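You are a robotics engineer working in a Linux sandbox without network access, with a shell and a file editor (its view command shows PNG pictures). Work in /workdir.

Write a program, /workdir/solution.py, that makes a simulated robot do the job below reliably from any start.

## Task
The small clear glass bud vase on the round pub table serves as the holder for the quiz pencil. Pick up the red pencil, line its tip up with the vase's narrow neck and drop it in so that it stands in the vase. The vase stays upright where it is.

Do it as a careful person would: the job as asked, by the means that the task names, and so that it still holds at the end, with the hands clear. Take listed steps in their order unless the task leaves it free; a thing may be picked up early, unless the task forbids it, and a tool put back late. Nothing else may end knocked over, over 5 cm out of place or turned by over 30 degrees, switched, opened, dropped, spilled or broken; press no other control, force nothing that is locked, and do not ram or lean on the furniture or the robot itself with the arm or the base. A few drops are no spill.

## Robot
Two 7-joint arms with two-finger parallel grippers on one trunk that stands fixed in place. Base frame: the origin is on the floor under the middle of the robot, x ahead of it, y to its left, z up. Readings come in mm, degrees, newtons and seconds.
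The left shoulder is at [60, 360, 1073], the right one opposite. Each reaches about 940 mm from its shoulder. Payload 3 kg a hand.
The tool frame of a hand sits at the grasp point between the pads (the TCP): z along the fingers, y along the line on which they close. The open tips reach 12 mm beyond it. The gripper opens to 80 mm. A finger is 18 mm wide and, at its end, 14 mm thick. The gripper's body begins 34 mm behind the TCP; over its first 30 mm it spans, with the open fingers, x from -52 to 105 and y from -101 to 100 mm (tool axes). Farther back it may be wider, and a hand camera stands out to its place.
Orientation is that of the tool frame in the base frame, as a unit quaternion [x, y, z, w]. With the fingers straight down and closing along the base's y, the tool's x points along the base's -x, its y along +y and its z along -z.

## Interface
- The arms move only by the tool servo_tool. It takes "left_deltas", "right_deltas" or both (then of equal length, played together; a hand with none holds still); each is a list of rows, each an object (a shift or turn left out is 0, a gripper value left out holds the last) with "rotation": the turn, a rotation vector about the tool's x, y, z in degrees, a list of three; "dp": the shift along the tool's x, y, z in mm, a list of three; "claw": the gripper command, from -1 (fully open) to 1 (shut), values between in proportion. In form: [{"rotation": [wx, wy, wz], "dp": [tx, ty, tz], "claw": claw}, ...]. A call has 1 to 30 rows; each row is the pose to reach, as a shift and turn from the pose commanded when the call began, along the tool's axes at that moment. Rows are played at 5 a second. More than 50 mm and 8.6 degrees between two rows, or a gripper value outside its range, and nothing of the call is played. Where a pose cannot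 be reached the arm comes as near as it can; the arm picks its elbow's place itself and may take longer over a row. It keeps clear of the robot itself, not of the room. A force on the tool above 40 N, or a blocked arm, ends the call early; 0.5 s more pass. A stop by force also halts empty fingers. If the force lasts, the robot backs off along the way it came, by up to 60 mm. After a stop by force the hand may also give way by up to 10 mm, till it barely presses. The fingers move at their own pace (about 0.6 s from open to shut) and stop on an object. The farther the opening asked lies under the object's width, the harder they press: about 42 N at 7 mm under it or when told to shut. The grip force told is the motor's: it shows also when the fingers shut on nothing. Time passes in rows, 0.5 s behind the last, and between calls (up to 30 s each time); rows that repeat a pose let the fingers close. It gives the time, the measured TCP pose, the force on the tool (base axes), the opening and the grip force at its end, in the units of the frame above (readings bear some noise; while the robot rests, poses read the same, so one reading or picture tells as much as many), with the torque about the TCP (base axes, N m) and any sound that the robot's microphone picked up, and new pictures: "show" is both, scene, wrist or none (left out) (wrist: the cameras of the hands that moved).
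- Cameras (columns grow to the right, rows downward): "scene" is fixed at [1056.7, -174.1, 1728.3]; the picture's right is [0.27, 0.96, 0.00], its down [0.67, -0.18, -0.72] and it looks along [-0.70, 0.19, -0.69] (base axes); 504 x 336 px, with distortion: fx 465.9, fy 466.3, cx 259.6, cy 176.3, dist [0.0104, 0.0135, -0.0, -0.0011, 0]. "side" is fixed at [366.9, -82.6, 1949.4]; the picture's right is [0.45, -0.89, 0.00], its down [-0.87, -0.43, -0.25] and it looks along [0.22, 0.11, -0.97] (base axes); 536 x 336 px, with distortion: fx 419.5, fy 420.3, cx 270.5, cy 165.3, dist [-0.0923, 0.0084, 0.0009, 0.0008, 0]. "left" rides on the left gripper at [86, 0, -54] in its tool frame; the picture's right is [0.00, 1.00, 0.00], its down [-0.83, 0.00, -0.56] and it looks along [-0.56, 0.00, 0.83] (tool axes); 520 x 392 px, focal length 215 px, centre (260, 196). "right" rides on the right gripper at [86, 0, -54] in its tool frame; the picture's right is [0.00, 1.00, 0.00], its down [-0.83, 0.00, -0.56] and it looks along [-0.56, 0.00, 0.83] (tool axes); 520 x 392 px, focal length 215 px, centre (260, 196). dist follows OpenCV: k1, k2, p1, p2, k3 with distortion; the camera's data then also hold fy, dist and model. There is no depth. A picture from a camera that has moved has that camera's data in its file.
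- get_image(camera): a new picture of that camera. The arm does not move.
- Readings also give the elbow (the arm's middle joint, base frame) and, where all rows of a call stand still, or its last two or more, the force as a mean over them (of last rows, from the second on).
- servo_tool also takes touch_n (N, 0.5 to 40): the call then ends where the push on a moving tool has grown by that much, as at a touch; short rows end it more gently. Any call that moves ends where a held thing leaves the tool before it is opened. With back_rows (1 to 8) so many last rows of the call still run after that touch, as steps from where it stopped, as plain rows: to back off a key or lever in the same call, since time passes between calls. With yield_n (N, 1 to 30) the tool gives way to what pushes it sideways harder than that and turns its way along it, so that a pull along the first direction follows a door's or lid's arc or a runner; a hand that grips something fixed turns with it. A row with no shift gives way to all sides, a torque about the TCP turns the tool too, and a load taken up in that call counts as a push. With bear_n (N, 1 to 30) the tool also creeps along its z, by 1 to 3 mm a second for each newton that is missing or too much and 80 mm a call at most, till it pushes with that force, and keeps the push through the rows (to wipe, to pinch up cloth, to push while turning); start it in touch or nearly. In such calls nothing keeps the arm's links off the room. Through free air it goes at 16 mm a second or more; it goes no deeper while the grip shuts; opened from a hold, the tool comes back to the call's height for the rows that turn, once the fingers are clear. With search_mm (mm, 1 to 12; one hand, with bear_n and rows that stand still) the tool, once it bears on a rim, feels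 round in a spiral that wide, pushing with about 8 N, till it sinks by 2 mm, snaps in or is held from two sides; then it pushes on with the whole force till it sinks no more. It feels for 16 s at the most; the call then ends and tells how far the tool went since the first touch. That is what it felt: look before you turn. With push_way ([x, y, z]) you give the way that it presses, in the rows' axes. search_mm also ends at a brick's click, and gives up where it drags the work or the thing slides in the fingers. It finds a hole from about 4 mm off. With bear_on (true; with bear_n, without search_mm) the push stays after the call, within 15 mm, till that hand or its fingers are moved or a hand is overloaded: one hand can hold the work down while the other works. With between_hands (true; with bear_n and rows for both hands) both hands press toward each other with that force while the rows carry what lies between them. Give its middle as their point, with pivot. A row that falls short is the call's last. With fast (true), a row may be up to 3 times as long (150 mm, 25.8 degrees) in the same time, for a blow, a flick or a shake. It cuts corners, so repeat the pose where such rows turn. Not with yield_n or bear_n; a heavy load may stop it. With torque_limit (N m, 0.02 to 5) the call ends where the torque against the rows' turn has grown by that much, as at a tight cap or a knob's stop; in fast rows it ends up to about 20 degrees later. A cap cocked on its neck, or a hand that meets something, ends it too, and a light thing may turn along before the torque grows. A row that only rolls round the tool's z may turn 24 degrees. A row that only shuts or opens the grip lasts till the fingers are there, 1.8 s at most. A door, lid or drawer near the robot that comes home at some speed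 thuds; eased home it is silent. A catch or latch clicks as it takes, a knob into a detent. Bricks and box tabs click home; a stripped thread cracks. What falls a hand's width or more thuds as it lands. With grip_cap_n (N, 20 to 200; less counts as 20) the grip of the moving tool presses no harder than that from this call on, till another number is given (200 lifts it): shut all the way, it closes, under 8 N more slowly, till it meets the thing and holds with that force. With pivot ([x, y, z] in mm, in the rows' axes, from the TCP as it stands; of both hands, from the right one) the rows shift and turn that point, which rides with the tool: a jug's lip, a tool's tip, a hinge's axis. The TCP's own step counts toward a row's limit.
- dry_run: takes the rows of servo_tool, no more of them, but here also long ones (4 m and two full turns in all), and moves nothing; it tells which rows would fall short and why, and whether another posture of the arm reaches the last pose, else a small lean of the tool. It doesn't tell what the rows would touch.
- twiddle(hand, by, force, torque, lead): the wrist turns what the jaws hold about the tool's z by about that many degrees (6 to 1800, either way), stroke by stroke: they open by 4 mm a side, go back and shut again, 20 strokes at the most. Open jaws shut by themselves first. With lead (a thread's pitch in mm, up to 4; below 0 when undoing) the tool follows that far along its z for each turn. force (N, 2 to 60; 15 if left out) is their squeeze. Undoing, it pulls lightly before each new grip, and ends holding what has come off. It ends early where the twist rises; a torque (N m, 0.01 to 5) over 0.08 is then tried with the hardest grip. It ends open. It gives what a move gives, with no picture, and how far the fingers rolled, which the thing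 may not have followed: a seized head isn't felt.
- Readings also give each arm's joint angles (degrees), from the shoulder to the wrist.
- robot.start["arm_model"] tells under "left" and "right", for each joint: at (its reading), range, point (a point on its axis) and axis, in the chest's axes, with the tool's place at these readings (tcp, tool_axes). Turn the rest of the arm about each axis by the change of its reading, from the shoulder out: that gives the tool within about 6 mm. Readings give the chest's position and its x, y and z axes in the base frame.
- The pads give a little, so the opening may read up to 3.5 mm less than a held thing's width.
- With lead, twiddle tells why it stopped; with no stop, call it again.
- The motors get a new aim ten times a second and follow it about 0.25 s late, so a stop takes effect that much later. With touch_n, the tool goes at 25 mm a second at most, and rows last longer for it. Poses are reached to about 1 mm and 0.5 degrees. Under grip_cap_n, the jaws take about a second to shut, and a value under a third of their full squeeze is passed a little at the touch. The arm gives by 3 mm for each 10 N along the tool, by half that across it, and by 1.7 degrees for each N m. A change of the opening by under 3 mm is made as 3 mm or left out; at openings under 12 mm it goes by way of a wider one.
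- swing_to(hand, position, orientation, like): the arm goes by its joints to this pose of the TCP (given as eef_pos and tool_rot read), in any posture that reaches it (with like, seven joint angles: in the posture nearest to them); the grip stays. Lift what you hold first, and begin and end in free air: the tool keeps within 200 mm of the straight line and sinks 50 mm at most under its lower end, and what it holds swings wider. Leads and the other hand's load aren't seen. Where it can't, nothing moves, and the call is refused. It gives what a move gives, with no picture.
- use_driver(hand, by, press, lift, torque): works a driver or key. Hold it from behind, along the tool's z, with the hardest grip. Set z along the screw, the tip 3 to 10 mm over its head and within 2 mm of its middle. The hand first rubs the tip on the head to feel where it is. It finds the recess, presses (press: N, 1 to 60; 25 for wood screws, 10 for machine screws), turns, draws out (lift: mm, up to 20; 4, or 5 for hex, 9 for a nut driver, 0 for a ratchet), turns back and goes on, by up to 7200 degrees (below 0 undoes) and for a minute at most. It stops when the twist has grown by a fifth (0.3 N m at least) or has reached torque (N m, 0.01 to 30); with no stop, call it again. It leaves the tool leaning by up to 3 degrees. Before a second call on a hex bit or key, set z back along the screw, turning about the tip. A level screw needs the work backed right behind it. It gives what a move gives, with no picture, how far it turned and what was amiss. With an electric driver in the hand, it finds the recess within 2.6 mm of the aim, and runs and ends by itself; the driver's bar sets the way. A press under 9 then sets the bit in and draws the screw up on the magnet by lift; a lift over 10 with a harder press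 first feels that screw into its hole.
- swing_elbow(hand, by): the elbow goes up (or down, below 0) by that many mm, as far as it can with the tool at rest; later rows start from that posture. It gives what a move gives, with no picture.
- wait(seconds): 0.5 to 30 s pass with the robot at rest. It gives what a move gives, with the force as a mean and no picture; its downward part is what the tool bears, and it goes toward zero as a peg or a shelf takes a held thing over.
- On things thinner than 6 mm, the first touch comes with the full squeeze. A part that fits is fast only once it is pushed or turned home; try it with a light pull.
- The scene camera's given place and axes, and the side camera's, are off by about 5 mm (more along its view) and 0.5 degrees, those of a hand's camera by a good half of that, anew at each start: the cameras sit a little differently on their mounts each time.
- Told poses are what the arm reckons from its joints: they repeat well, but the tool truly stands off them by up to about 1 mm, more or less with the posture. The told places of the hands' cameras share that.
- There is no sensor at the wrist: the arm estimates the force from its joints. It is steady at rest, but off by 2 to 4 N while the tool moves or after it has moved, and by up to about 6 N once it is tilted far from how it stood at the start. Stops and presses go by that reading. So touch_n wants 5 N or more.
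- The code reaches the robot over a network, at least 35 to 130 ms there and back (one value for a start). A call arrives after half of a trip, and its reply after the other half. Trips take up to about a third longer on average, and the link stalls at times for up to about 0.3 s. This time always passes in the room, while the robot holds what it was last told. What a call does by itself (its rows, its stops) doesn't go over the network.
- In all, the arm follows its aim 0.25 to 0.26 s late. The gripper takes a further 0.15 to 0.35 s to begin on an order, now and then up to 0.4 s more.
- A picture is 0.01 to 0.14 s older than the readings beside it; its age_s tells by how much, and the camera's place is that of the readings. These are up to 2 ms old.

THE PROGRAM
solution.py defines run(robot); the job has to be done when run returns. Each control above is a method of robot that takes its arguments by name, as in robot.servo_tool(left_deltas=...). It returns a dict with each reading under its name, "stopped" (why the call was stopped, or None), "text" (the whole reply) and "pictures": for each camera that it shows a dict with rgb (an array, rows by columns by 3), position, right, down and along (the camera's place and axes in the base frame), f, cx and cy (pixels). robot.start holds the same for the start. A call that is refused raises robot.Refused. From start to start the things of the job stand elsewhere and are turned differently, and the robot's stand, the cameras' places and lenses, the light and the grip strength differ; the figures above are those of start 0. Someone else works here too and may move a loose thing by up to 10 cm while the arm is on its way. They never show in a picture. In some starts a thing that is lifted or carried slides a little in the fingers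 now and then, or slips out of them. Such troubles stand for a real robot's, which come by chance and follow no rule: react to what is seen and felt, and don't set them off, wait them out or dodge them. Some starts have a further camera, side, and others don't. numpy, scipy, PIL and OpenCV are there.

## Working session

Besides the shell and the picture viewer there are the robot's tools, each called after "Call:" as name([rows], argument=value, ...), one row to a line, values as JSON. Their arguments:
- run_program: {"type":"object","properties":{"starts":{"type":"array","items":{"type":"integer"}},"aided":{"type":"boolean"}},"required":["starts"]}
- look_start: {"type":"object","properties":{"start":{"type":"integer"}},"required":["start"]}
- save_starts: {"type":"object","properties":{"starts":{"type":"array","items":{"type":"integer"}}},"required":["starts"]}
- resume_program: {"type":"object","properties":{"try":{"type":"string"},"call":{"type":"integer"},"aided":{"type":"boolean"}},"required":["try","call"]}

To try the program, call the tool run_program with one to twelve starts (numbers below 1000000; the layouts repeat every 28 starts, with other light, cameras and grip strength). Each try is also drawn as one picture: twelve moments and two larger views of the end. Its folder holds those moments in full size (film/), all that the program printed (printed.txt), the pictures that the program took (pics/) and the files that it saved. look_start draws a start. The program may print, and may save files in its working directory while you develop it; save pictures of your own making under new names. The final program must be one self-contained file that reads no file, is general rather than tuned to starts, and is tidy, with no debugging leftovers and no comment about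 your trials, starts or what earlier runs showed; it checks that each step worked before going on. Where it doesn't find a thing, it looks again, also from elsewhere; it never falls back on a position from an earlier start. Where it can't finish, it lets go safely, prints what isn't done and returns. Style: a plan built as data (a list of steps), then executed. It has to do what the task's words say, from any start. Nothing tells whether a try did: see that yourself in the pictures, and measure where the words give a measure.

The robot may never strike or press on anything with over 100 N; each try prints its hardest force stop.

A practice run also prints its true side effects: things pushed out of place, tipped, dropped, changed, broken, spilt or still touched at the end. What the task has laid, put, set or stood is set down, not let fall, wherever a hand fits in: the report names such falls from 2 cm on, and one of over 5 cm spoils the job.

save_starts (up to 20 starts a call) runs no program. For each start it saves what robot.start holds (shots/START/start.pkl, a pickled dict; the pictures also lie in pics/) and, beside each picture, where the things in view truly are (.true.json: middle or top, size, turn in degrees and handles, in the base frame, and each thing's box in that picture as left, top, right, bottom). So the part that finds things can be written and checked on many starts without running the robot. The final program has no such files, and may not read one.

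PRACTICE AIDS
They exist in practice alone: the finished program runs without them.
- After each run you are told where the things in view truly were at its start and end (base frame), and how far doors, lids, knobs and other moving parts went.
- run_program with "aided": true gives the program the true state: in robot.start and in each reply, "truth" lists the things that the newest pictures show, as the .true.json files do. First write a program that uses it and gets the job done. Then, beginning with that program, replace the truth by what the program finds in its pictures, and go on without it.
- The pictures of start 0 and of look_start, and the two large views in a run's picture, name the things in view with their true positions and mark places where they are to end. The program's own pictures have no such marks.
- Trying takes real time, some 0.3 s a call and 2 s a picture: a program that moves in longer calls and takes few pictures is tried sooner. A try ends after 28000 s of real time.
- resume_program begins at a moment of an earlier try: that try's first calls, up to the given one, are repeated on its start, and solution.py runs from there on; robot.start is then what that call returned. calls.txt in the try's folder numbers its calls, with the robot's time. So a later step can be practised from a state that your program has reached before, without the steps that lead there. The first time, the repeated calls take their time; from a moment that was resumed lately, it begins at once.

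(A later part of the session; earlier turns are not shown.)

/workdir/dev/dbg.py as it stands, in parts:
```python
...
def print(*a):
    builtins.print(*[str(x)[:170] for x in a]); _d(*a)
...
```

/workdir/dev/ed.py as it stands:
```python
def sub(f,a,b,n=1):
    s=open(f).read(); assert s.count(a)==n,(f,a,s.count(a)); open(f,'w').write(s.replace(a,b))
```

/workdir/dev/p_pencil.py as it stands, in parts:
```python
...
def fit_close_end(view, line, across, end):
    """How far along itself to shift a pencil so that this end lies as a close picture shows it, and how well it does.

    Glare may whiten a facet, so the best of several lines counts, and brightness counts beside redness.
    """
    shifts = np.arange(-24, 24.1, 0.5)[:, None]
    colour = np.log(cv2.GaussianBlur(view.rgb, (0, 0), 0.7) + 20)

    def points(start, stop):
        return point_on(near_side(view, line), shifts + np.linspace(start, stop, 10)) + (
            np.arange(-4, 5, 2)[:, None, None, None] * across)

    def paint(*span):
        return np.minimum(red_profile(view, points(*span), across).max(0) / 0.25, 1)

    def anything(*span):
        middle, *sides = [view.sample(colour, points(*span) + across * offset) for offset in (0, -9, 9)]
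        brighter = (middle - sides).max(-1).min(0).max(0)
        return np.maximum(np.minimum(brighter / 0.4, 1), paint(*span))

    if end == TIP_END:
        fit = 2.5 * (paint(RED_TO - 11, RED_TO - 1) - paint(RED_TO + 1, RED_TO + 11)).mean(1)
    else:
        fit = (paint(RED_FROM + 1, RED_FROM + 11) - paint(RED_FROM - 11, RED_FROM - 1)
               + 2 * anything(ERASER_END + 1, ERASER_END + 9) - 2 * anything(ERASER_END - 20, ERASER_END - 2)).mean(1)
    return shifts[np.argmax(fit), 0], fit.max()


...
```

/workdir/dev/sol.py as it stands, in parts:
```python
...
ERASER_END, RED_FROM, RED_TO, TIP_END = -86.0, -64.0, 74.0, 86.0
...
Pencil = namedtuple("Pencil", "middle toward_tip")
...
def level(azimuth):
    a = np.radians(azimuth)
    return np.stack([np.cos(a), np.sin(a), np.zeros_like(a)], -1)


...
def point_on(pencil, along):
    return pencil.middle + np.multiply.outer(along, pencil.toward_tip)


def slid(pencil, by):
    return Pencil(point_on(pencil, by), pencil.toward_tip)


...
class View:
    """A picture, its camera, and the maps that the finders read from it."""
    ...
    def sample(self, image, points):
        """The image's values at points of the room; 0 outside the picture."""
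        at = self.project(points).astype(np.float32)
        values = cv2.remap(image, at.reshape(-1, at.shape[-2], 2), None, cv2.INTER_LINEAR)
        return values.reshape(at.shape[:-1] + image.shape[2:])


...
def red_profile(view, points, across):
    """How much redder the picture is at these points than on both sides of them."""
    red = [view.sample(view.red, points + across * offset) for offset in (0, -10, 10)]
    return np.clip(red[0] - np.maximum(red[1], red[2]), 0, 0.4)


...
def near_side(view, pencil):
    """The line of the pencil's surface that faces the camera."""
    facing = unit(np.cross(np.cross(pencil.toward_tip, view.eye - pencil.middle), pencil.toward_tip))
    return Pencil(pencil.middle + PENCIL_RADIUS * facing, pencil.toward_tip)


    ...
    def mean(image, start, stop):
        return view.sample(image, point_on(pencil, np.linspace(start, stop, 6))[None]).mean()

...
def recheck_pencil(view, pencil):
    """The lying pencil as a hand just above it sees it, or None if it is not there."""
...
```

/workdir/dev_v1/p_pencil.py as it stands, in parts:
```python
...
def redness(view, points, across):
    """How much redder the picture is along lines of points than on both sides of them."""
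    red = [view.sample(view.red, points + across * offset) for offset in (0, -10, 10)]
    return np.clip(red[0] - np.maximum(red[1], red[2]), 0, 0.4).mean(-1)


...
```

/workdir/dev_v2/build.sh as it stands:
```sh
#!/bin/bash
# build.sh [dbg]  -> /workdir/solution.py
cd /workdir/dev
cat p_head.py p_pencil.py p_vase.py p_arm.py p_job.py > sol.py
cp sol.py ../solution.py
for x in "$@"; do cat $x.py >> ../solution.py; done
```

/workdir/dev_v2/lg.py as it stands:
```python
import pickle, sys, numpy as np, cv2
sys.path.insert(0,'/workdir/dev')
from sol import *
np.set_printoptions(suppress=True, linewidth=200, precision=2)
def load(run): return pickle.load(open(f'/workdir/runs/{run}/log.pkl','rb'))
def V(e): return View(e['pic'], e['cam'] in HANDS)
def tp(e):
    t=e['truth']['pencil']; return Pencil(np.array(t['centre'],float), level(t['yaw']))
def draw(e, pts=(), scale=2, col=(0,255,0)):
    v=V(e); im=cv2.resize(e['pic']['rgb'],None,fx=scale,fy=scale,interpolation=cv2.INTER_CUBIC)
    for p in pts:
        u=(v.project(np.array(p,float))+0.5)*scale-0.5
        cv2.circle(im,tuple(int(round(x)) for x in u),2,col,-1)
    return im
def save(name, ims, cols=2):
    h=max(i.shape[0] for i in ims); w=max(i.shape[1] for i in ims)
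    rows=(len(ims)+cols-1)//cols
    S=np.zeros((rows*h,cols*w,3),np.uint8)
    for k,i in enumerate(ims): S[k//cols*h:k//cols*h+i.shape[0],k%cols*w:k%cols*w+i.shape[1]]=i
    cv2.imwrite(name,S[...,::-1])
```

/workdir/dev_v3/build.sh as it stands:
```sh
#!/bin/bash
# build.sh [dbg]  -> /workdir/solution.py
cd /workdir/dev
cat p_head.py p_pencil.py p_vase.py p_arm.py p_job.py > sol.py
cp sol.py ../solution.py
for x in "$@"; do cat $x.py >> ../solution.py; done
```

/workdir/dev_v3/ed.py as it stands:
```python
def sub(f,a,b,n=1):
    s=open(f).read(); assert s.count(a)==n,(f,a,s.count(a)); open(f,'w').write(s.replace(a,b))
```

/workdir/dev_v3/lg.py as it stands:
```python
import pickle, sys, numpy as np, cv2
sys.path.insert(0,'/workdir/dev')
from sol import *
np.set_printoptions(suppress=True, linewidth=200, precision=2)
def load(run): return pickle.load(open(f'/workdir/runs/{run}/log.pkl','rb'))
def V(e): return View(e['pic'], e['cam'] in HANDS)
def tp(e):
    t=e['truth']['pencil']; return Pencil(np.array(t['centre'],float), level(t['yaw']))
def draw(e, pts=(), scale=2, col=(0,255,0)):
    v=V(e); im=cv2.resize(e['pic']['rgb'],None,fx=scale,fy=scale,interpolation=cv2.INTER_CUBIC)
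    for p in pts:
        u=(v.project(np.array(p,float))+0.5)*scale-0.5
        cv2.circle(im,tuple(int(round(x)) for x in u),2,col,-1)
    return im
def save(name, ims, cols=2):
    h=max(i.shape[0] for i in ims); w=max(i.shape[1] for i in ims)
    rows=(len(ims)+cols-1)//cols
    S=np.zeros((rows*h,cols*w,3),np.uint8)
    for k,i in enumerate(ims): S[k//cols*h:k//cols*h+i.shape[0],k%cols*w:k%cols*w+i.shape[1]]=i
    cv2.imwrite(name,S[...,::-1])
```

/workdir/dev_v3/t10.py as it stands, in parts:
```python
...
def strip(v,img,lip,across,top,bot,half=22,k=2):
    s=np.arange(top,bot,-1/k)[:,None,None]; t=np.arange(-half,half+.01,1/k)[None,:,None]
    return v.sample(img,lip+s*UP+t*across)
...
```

```bash
cd /workdir/dev && cat > t30.py <<'EOF'
from lg import *
import sol
D=pickle.load(open('close.pkl','rb'))
D[-6:]=[(a,b,c,(np.array([580.2,-41.5,1070.]),level(90.5))) for a,b,c,_ in D[-6:]]
def make(half,full,mode):
  def f(view, line, across, end):
    shifts = np.arange(-24, 24.1, 0.5)[:, None]
    colour = np.log(cv2.GaussianBlur(view.rgb, (0, 0), 0.7) + 20)
    def points(start, stop):
        return point_on(near_side(view, line), shifts + np.linspace(start, stop, 10)) + (np.arange(-4, 5, 2)[:, None, None, None] * across)
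    def paint(*span):
        return np.minimum(red_profile(view, points(*span), across).max(0) / 0.25, 1)
    def anything(*span):
        middle, *sides = [view.sample(colour, points(*span) + across * offset) for offset in (0, -9, 9)]
        brighter = (middle - sides).max(-1).min(0).max(0)
        centre = point_on(line, shifts + np.linspace(*span, 10))
        offs=np.arange(-7.5,7.6,0.75)
        c = view.sample(colour, centre + offs[:, None, None, None] * across)
        if mode[0]=='d': sharp=np.abs(c[2*half:]-c[:-2*half]).max(-1)
        else: sharp=np.abs(c[2*half:]+c[:-2*half]-2*c[half:-half]).max(-1)
        n=len(sharp)//2; sharp=np.minimum(sharp[:n].max(0),sharp[n+1:].max(0))
        v=np.minimum(sharp/full,1)
        if mode[1]=='b': v=np.minimum(v,np.minimum(brighter/0.4,1))
        return np.maximum(v, paint(*span))
    if end == TIP_END:
        fit = 2.5 * (paint(RED_TO - 11, RED_TO - 1) - paint(RED_TO + 1, RED_TO + 11)).mean(1)
    else:
        fit = (paint(RED_FROM + 1, RED_FROM + 11) - paint(RED_FROM - 11, RED_FROM - 1)
               + 2 * anything(ERASER_END + 1, ERASER_END + 9) - 2 * anything(ERASER_END - 20, ERASER_END - 2)).mean(1)
    return shifts[np.argmax(fit), 0], fit.max()
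  return f
V_=[View(x[2],True) for x in D]
old=sol.fit_close_end
for nm,f in [('old',old)]+[((h,fu,m),make(h,fu,m)) for h,fu,m in ((1,0.3,'d-'),(1,0.3,'db'),(2,0.3,'s-'),(2,0.3,'sb'),(2,0.5,'s-'),(2,0.5,'sb'),(3,0.5,'sb'))]:
    fits=[]
    def g(*a): r=f(*a); fits.append(r[1]); return r
    sol.fit_close_end=g; rng=np.random.default_rng(0); E=[];bad=[]
    for x,v in zip(D,V_):
        p=Pencil(*x[3])
        for s in (-12,10):
            n=len(fits); r=sol.recheck_pencil(v,slid(p,s))
            if r is None: bad.append(f'{x[0][4:]}/{x[1]}:none'); continue
            if len(fits)==n: continue
            e=(r.middle-p.middle)@p.toward_tip; E.append(e)
            if abs(e)>9: bad.append(f'{x[0][4:]}/{x[1]}:{e:.0f}')
    print(nm,len(E),'rms %.2f'%np.sqrt(np.mean(np.square(E))),'fit',np.percentile(fits,[0,1,5,50]).round(2),len(bad),' '.join(dict.fromkeys(bad))[:300])
EOF
python t30.py
```

```text
old 634 rms 4.04 fit [0.72 1.53 1.84 2.47] 19 start23/15:none start0/15:12 start0/15:13 start234/83:-12 start234/86:-13 start234/121:-11 start234/121:-12 start234/124:-13 start234/51:-12 start234/115:-10 /51:-29 /51:none /54:none /58:-13
(1, 0.3, 'd-') 636 rms 3.83 fit [1.15 1.56 1.83 2.22] 20 start14/35:-9 start23/15:none start0/15:12 start6/97:-9 start234/83:-11 start234/83:-12 start234/86:-14 start234/86:-13 start234/121:-11 start234/121:-12 start234/124:-12 start234/51:-12 start234/115:-9 /54:-12 /58:-14
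(1, 0.3, 'db') 636 rms 4.10 fit [1.15 1.58 1.88 2.48] 19 start23/15:none start0/15:12 start0/15:13 start234/83:-11 start234/83:-12 start234/86:-14 start234/86:-13 start234/121:-11 start234/121:-12 start234/124:-12 start234/51:-12 start234/115:-9 /51:-31 /54:-12 /54:-11 /58:-14
(2, 0.3, 's-') 636 rms 3.77 fit [1.26 1.55 1.8  2.17] 20 start14/35:-9 start23/15:none start0/15:12 start6/97:-9 start234/83:-11 start234/83:-12 start234/86:-13 start234/121:-11 start234/121:-12 start234/124:-12 start234/51:-11 start234/115:-9 /54:-12 /58:-14
(2, 0.3, 'sb') 636 rms 3.91 fit [1.26 1.58 1.88 2.48] 18 start23/15:none start0/15:12 start0/15:13 start234/83:-12 start234/86:-13 start234/121:-11 start234/121:-12 start234/124:-13 start234/124:-14 start234/51:-12 start234/115:-9 /54:-12 /58:-14
(2, 0.5, 's-') 636 rms 3.83 fit [1.36 1.61 1.86 2.31] 19 start14/35:-9 start23/15:none start0/15:12 start234/83:-11 start234/83:-12 start234/86:-13 start234/121:-11 start234/121:-12 start234/124:-12 start234/51:-12 start234/115:-9 /54:-12 /58:-14
(2, 0.5, 'sb') 636 rms 3.90 fit [1.36 1.62 1.88 2.48] 18 start23/15:none start0/15:12 start0/15:13 start234/83:-11 start234/83:-12 start234/86:-13 start234/121:-11 start234/121:-12 start234/124:-12 start234/51:-12 start234/115:-9 /54:-12 /58:-14
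(3, 0.5, 'sb') 636 rms 3.92 fit [1.23 1.58 1.88 2.48] 18 start23/15:none start0/15:12 start0/15:13 start234/83:-12 start234/86:-14 start234/86:-13 start234/121:-11 start234/121:-12 start234/124:-12 start234/51:-12 start234/115:-9 /54:-12 /58:-14
```

```bash
cd /workdir/dev && python - <<'EOF'
from ed import sub
sub('p_pencil.py','''    Glare may whiten a facet, so the best of several lines counts, and brightness counts beside redness.
''','''    Glare may whiten a facet, so the best of several lines counts, and sharp edges count beside redness.
''')
sub('p_pencil.py','''    def points(start, stop):
        return point_on(near_side(view, line), shifts + np.linspace(start, stop, 10)) + (
            np.arange(-4, 5, 2)[:, None, None, None] * across)

    def paint(*span):
        return np.minimum(red_profile(view, points(*span), across).max(0) / 0.25, 1)

    def anything(*span):
        middle, *sides = [view.sample(colour, points(*span) + across * offset) for offset in (0, -9, 9)]
        brighter = (middle - sides).max(-1).min(0).max(0)
        return np.maximum(np.minimum(brighter / 0.4, 1), paint(*span))
''','''    def strip(axis, span, offsets):
        return point_on(axis, shifts + np.linspace(*span, 10)) + offsets[:, None, None, None] * across

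    def paint(*span):
        points = strip(near_side(view, line), span, np.arange(-4, 5, 2))
        return np.minimum(red_profile(view, points, across).max(0) / 0.25, 1)

    def anything(*span):
        rows = view.sample(colour, strip(line, span, np.linspace(-7.5, 7.5, 21)))
        edges = np.abs(rows[4:] + rows[:-4] - 2 * rows[2:-2]).max(-1)
        on_both_sides = np.minimum(edges[:8].max(0), edges[9:].max(0))
        return np.maximum(np.minimum(on_both_sides / 0.5, 1), paint(*span))
''')
EOF
./build.sh; sed -i 's/^for nm,f in .*/for nm,f in [("new",old)]:/' t30.py; python t30.py; cd ..; awk 'length>120' solution.py | wc -l; cp solution.py candidate3.py
```

```text
new 636 rms 3.83 fit [1.36 1.61 1.86 2.31] 19 start14/35:-9 start23/15:none start0/15:12 start234/83:-11 start234/83:-12 start234/86:-13 start234/121:-11 start234/121:-12 start234/124:-12 start234/51:-12 start234/115:-9 /54:-12 /58:-14
0
```

Call:
run_program(starts=[404,405,406,407,408,409,410,411,412,413,414,415])

```text
start 404: the program ran to its end; ended at 117 s after 69 calls; force stops 0; side effects: none; picture: runs/026_start404/film.png
truly, at the start (base frame, mm): pencil middle [390.0, 136.0, 1070.0], turned -67.0 degrees; bud vase top [636.0, -135.0, 1078.0], turned -111.0 degrees; marker middle [580.0, -198.0, 1075.0], turned -135.0 degrees; bud vase middle [636.0, -135.0, 1141.0], turned -111.0 degrees
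truly, at the end (base frame, mm): pencil middle [636.0, -135.0, 1165.0], turned 118.0 degrees; bud vase top [636.0, -135.0, 1078.0], turned -111.0 degrees; marker middle [583.0, -195.0, 1074.0], turned -135.0 degrees; bud vase middle [636.0, -135.0, 1141.0], turned -111.0 degrees
Done: the pencil stands in the vase.

start 405: the program ran to its end; ended at 200 s after 129 calls; force stops 0; side effects: none; picture: runs/026_start405/film.png
truly, at the start (base frame, mm): pencil middle [663.0, 35.0, 1070.0], turned 51.0 degrees; bud vase top [676.0, -95.0, 1078.0], turned 84.0 degrees; bud vase middle [676.0, -95.0, 1141.0], turned 84.0 degrees; marker middle [792.0, -198.0, 1075.0], turned -135.0 degrees
truly, at the end (base frame, mm): pencil middle [677.0, -95.0, 1164.0], turned 30.0 degrees; bud vase top [676.0, -95.0, 1078.0], turned 84.0 degrees
Could not pick up the pencil: the pencil is not seen where it lay
Done: the pencil stands in the vase.

start 406: the program ran to its end; ended at 151 s after 101 calls; force stops 0; side effects: none; picture: runs/026_start406/film.png
truly, at the start (base frame, mm): pencil middle [489.0, -61.0, 1070.0], turned 37.0 degrees; bud vase top [675.0, -121.0, 1078.0], turned 153.0 degrees; bud vase middle [675.0, -121.0, 1141.0], turned 153.0 degrees
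truly, at the end (base frame, mm): pencil middle [675.0, -121.0, 1164.0], turned 57.0 degrees; bud vase top [675.0, -121.0, 1078.0], turned 153.0 degrees
Could not pick up the pencil: the pencil is not seen where it lay
Done: the pencil stands in the vase.

start 407: the program ran to its end; ended at 214 s after 141 calls; force stops 0; side effects: none; picture: runs/026_start407/film.png
truly, at the start (base frame, mm): pencil middle [645.0, -41.0, 1070.0], turned 29.0 degrees; bud vase top [824.0, -85.0, 1078.0], turned 111.0 degrees; bud vase middle [824.0, -85.0, 1141.0], turned 111.0 degrees; marker middle [792.0, -269.0, 1075.0], turned -135.0 degrees
truly, at the end (base frame, mm): pencil middle [823.0, -85.0, 1164.0], turned -92.0 degrees; bud vase top [824.0, -85.0, 1078.0], turned 111.0 degrees
Could not pick up the pencil: the pencil is not seen where it lay
Could not pick up the pencil: the right hand did not reach its goal (stopped in row 4 (right hand): the held thing left the tool; the commanded pose is now the measured one)
Done: the pencil stands in the vase.

start 408: the program ran to its end; ended at 124 s after 80 calls; force stops 0; side effects: none; picture: runs/026_start408/film.png
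truly, at the start (base frame, mm): pencil middle [615.0, 167.0, 1070.0], turned 98.0 degrees; bud vase top [861.0, 105.0, 1078.0], turned 20.0 degrees
truly, at the end (base frame, mm): pencil middle [860.0, 104.0, 1164.0], turned 175.0 degrees; bud vase top [861.0, 105.0, 1078.0], turned 20.0 degrees
Done: the pencil stands in the vase.

start 409: the program ran to its end; ended at 127 s after 74 calls; force stops 0; side effects: none; picture: runs/026_start409/film.png
truly, at the start (base frame, mm): pencil middle [723.0, 14.0, 1070.0], turned 151.0 degrees; bud vase top [663.0, -109.0, 1078.0], turned -6.0 degrees; bud vase middle [663.0, -109.0, 1141.0], turned -6.0 degrees
truly, at the end (base frame, mm): pencil middle [663.0, -110.0, 1164.0], turned 129.0 degrees; bud vase top [663.0, -109.0, 1078.0], turned -6.0 degrees
Done: the pencil stands in the vase.

start 410: the program ran to its end; ended at 776 s after 503 calls; force stops 2, the hardest at 75 N; side effects: none; picture: runs/026_start410/film.png
truly, at the start (base frame, mm): pencil middle [738.0, -33.0, 1070.0], turned 129.0 degrees; bud vase top [673.0, -110.0, 1078.0], turned -69.0 degrees; bud vase middle [673.0, -110.0, 1141.0], turned -69.0 degrees; marker middle [827.0, -233.0, 1075.0], turned -135.0 degrees
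truly, at the end (base frame, mm): pencil middle [671.0, -110.0, 1164.0], turned -65.0 degrees; bud vase top [670.0, -111.0, 1078.0], turned -72.0 degrees
Could not find the vase: no vase was seen on the table
Could not pick up the pencil: the right hand did not reach its goal (stopped in row 6 (right hand): the force on the tool passed its limit at 44 N (the readings are from after the stop); the commanded pose is now the measured one)
Could not get clear of table and vase: the right hand did not reach its goal (stopped in row 3 (right hand): the force on the tool passed its limit at 75 N (the readings are from after the stop); the commanded pose is now the measured one)
Could not find the vase: no vase was seen on the table
Could not find the vase: no vase was seen on the table
Done: the pencil stands in the vase.

start 411: the program ran to its end; ended at 146 s after 84 calls; force stops 0; side effects: none; picture: runs/026_start411/film.png
truly, at the start (base frame, mm): pencil middle [594.0, -10.0, 1070.0], turned -67.0 degrees; bud vase top [798.0, -81.0, 1078.0], turned 6.0 degrees; bud vase middle [798.0, -81.0, 1141.0], turned 6.0 degrees; marker middle [827.0, -233.0, 1075.0], turned -135.0 degrees
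truly, at the end (base frame, mm): pencil middle [798.0, -81.0, 1165.0], turned -108.0 degrees; bud vase top [798.0, -81.0, 1078.0], turned 6.0 degrees
Done: the pencil stands in the vase.

start 412: the program ran to its end; ended at 113 s after 69 calls; force stops 0; side effects: none; picture: runs/026_start412/film.png
truly, at the start (base frame, mm): pencil middle [545.0, 152.0, 1070.0], turned 140.0 degrees; bud vase top [674.0, -25.0, 1078.0], turned 130.0 degrees; bud vase middle [674.0, -25.0, 1141.0], turned 130.0 degrees; marker middle [757.0, -233.0, 1075.0], turned -135.0 degrees
truly, at the end (base frame, mm): pencil middle [673.0, -24.0, 1164.0], turned -3.0 degrees; bud vase top [674.0, -25.0, 1078.0], turned 130.0 degrees
Done: the pencil stands in the vase.

start 413: the program ran to its end; ended at 114 s after 71 calls; force stops 0; side effects: none; picture: runs/026_start413/film.png
truly, at the start (base frame, mm): pencil middle [648.0, -140.0, 1070.0], turned 16.0 degrees; bud vase top [790.0, -57.0, 1078.0], turned -60.0 degrees; marker middle [792.0, -340.0, 1075.0], turned -135.0 degrees; bud vase middle [790.0, -57.0, 1141.0], turned -60.0 degrees
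truly, at the end (base frame, mm): pencil middle [791.0, -57.0, 1164.0], turned -134.0 degrees; bud vase top [790.0, -57.0, 1078.0], turned -60.0 degrees
Done: the pencil stands in the vase.

start 414: the program ran to its end; ended at 123 s after 77 calls; force stops 0; side effects: none; picture: runs/026_start414/film.png
truly, at the start (base frame, mm): pencil middle [513.0, -125.0, 1070.0], turned -35.0 degrees; bud vase top [848.0, -177.0, 1078.0], turned 167.0 degrees
truly, at the end (base frame, mm): pencil middle [848.0, -178.0, 1164.0], turned 116.0 degrees; bud vase top [848.0, -177.0, 1078.0], turned 167.0 degrees
Done: the pencil stands in the vase.

start 415: the program ran to its end; ended at 107 s after 70 calls; force stops 0; side effects: none; picture: runs/026_start415/film.png
truly, at the start (base frame, mm): pencil middle [671.0, 135.0, 1070.0], turned 30.0 degrees; bud vase top [572.0, 28.0, 1078.0], turned 129.0 degrees; bud vase middle [572.0, 28.0, 1141.0], turned 129.0 degrees; marker middle [792.0, -269.0, 1075.0], turned -135.0 degrees
truly, at the end (base frame, mm): pencil middle [573.0, 29.0, 1164.0], turned 89.0 degrees; bud vase top [572.0, 28.0, 1078.0], turned 129.0 degrees
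Done: the pencil stands in the vase.
```

View /workdir/runs/026_start410/film.png

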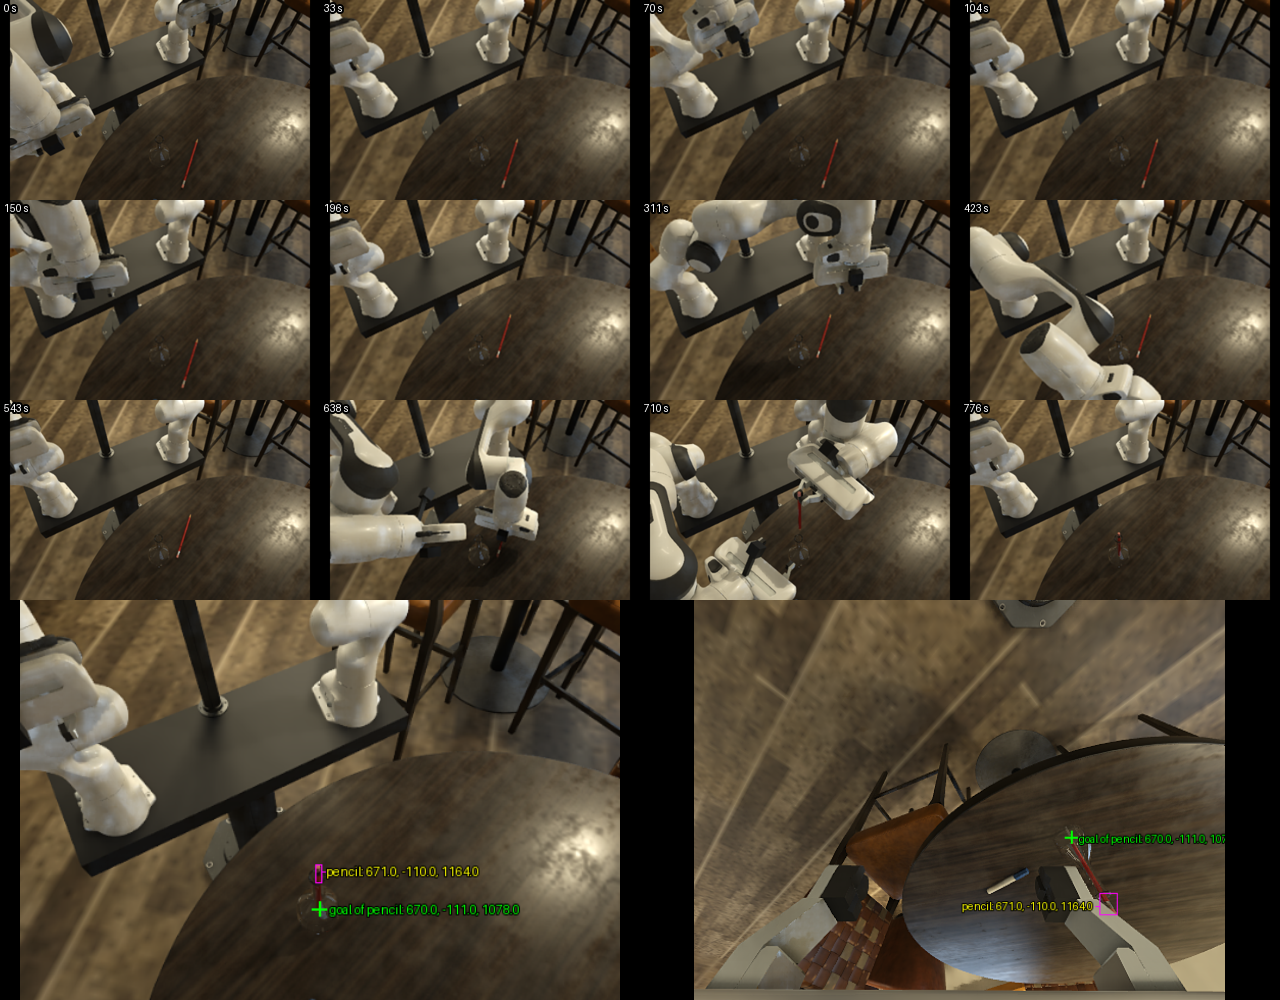

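```bash
cd /workdir; cmp solution.py candidate3.py && echo same; cd runs/026_start410 && ls pics | grep png | sed 's/.png//' | tr '\n' ' ' | cut -c1-2500; echo; grep -n "servo_tool" calls.txt | head -40 | cut -d: -f2 | tr '\n' ';'
```

```text
same
000_left 000_right 000_scene 000_side 005_right 009_right 013_right 016_right 021_left 026_right 033_right 038_right 044_right 049_right 055_left 060_right 066_left 070_left 074_left 079_left 086_left 093_right 100_left 104_left 110_left 113_left 119_left 123_right 126_scene 127_side 128_left 129_right 132_right 136_right 149_scene 150_side 151_left 152_right 155_right 159_right 164_left 167_left 173_left 176_left 182_left 186_right 193_right 197_right 202_right 206_right 213_left 217_right 223_left 227_left 230_left 234_left 239_left 245_right 250_left 253_left 258_left 263_left 270_left 275_right 278_scene 279_side 280_left 281_right 284_right 288_right 291_right 296_right 299_right 303_right 310_left 315_right 321_right 326_right 330_right 334_right 340_left 345_right 350_right 353_right 356_right 361_right 368_left 373_right 380_right 384_right 390_right 393_right 399_left 404_right 407_scene 408_side 409_left 410_right 414_right 418_right 423_right 427_right 431_right 435_right 439_left 444_right 451_right 455_right 462_right 464_left 467_left 479_right 494_right 496_left 499_left 510_right 514_right 515_scene 519_right 522_right 523_scene 529_right 532_right 549_right 553_right 

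112 163.9 s servo_tool;115 170.4 s servo_tool;116 171.6 s servo_tool;117 173.5 s servo_tool;118 174.5 s servo_tool;119 177.2 s servo_tool;409 619.4 s servo_tool;416 631.2 s servo_tool;418 632.8 s servo_tool;419 634.9 s servo_tool;421 636.7 s servo_tool;422 637.8 s servo_tool;423 638.9 s servo_tool;424 641.7 s servo_tool;432 655.6 s servo_tool;433 658.8 s servo_tool;434 660.4 s servo_tool;435 661.5 s servo_tool;436 662.6 s servo_tool;437 665.2 s servo_tool;438 666.5 s servo_tool;446 682.7 s servo_tool;448 684.3 s servo_tool;449 686.3 s servo_tool;451 688.3 s servo_tool;452 689.5 s servo_tool;453 690.5 s servo_tool;454 693.1 s servo_tool;458 703.3 s servo_tool;466 712.5 s servo_tool;474 719.5 s servo_tool;475 721.4 s servo_tool;476 723.4 s servo_tool;483 730.2 s servo_tool;484 734.0 s servo_tool;485 735.0 s servo_tool;486 736.1 s servo_tool;487 740.5 s servo_tool;488 741.6 s servo_tool;489 748.2 s servo_tool;
```

```bash
cd /workdir; ls runs/026_start410; cat runs/026_start410/printed.txt; wc -l dev/p_*.py
```

```text
calls.txt
film
film.png
pics
printed.txt
solution.py
Could not find the vase: no vase was seen on the table
Could not pick up the pencil: the right hand did not reach its goal (stopped in row 6 (right hand): the force on the tool passed its limit at 44 N (the readings are from after the stop); the commanded pose is now the measured one)
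Could not get clear of table and vase: the right hand did not reach its goal (stopped in row 3 (right hand): the force on the tool passed its limit at 75 N (the readings are from after the stop); the commanded pose is now the measured one)
Could not find the vase: no vase was seen on the table
Could not find the vase: no vase was seen on the table
Done: the pencil stands in the vase.
  279 dev/p_arm.py
  221 dev/p_head.py
  519 dev/p_job.py
  209 dev/p_pencil.py
   99 dev/p_vase.py
 1327 total
```

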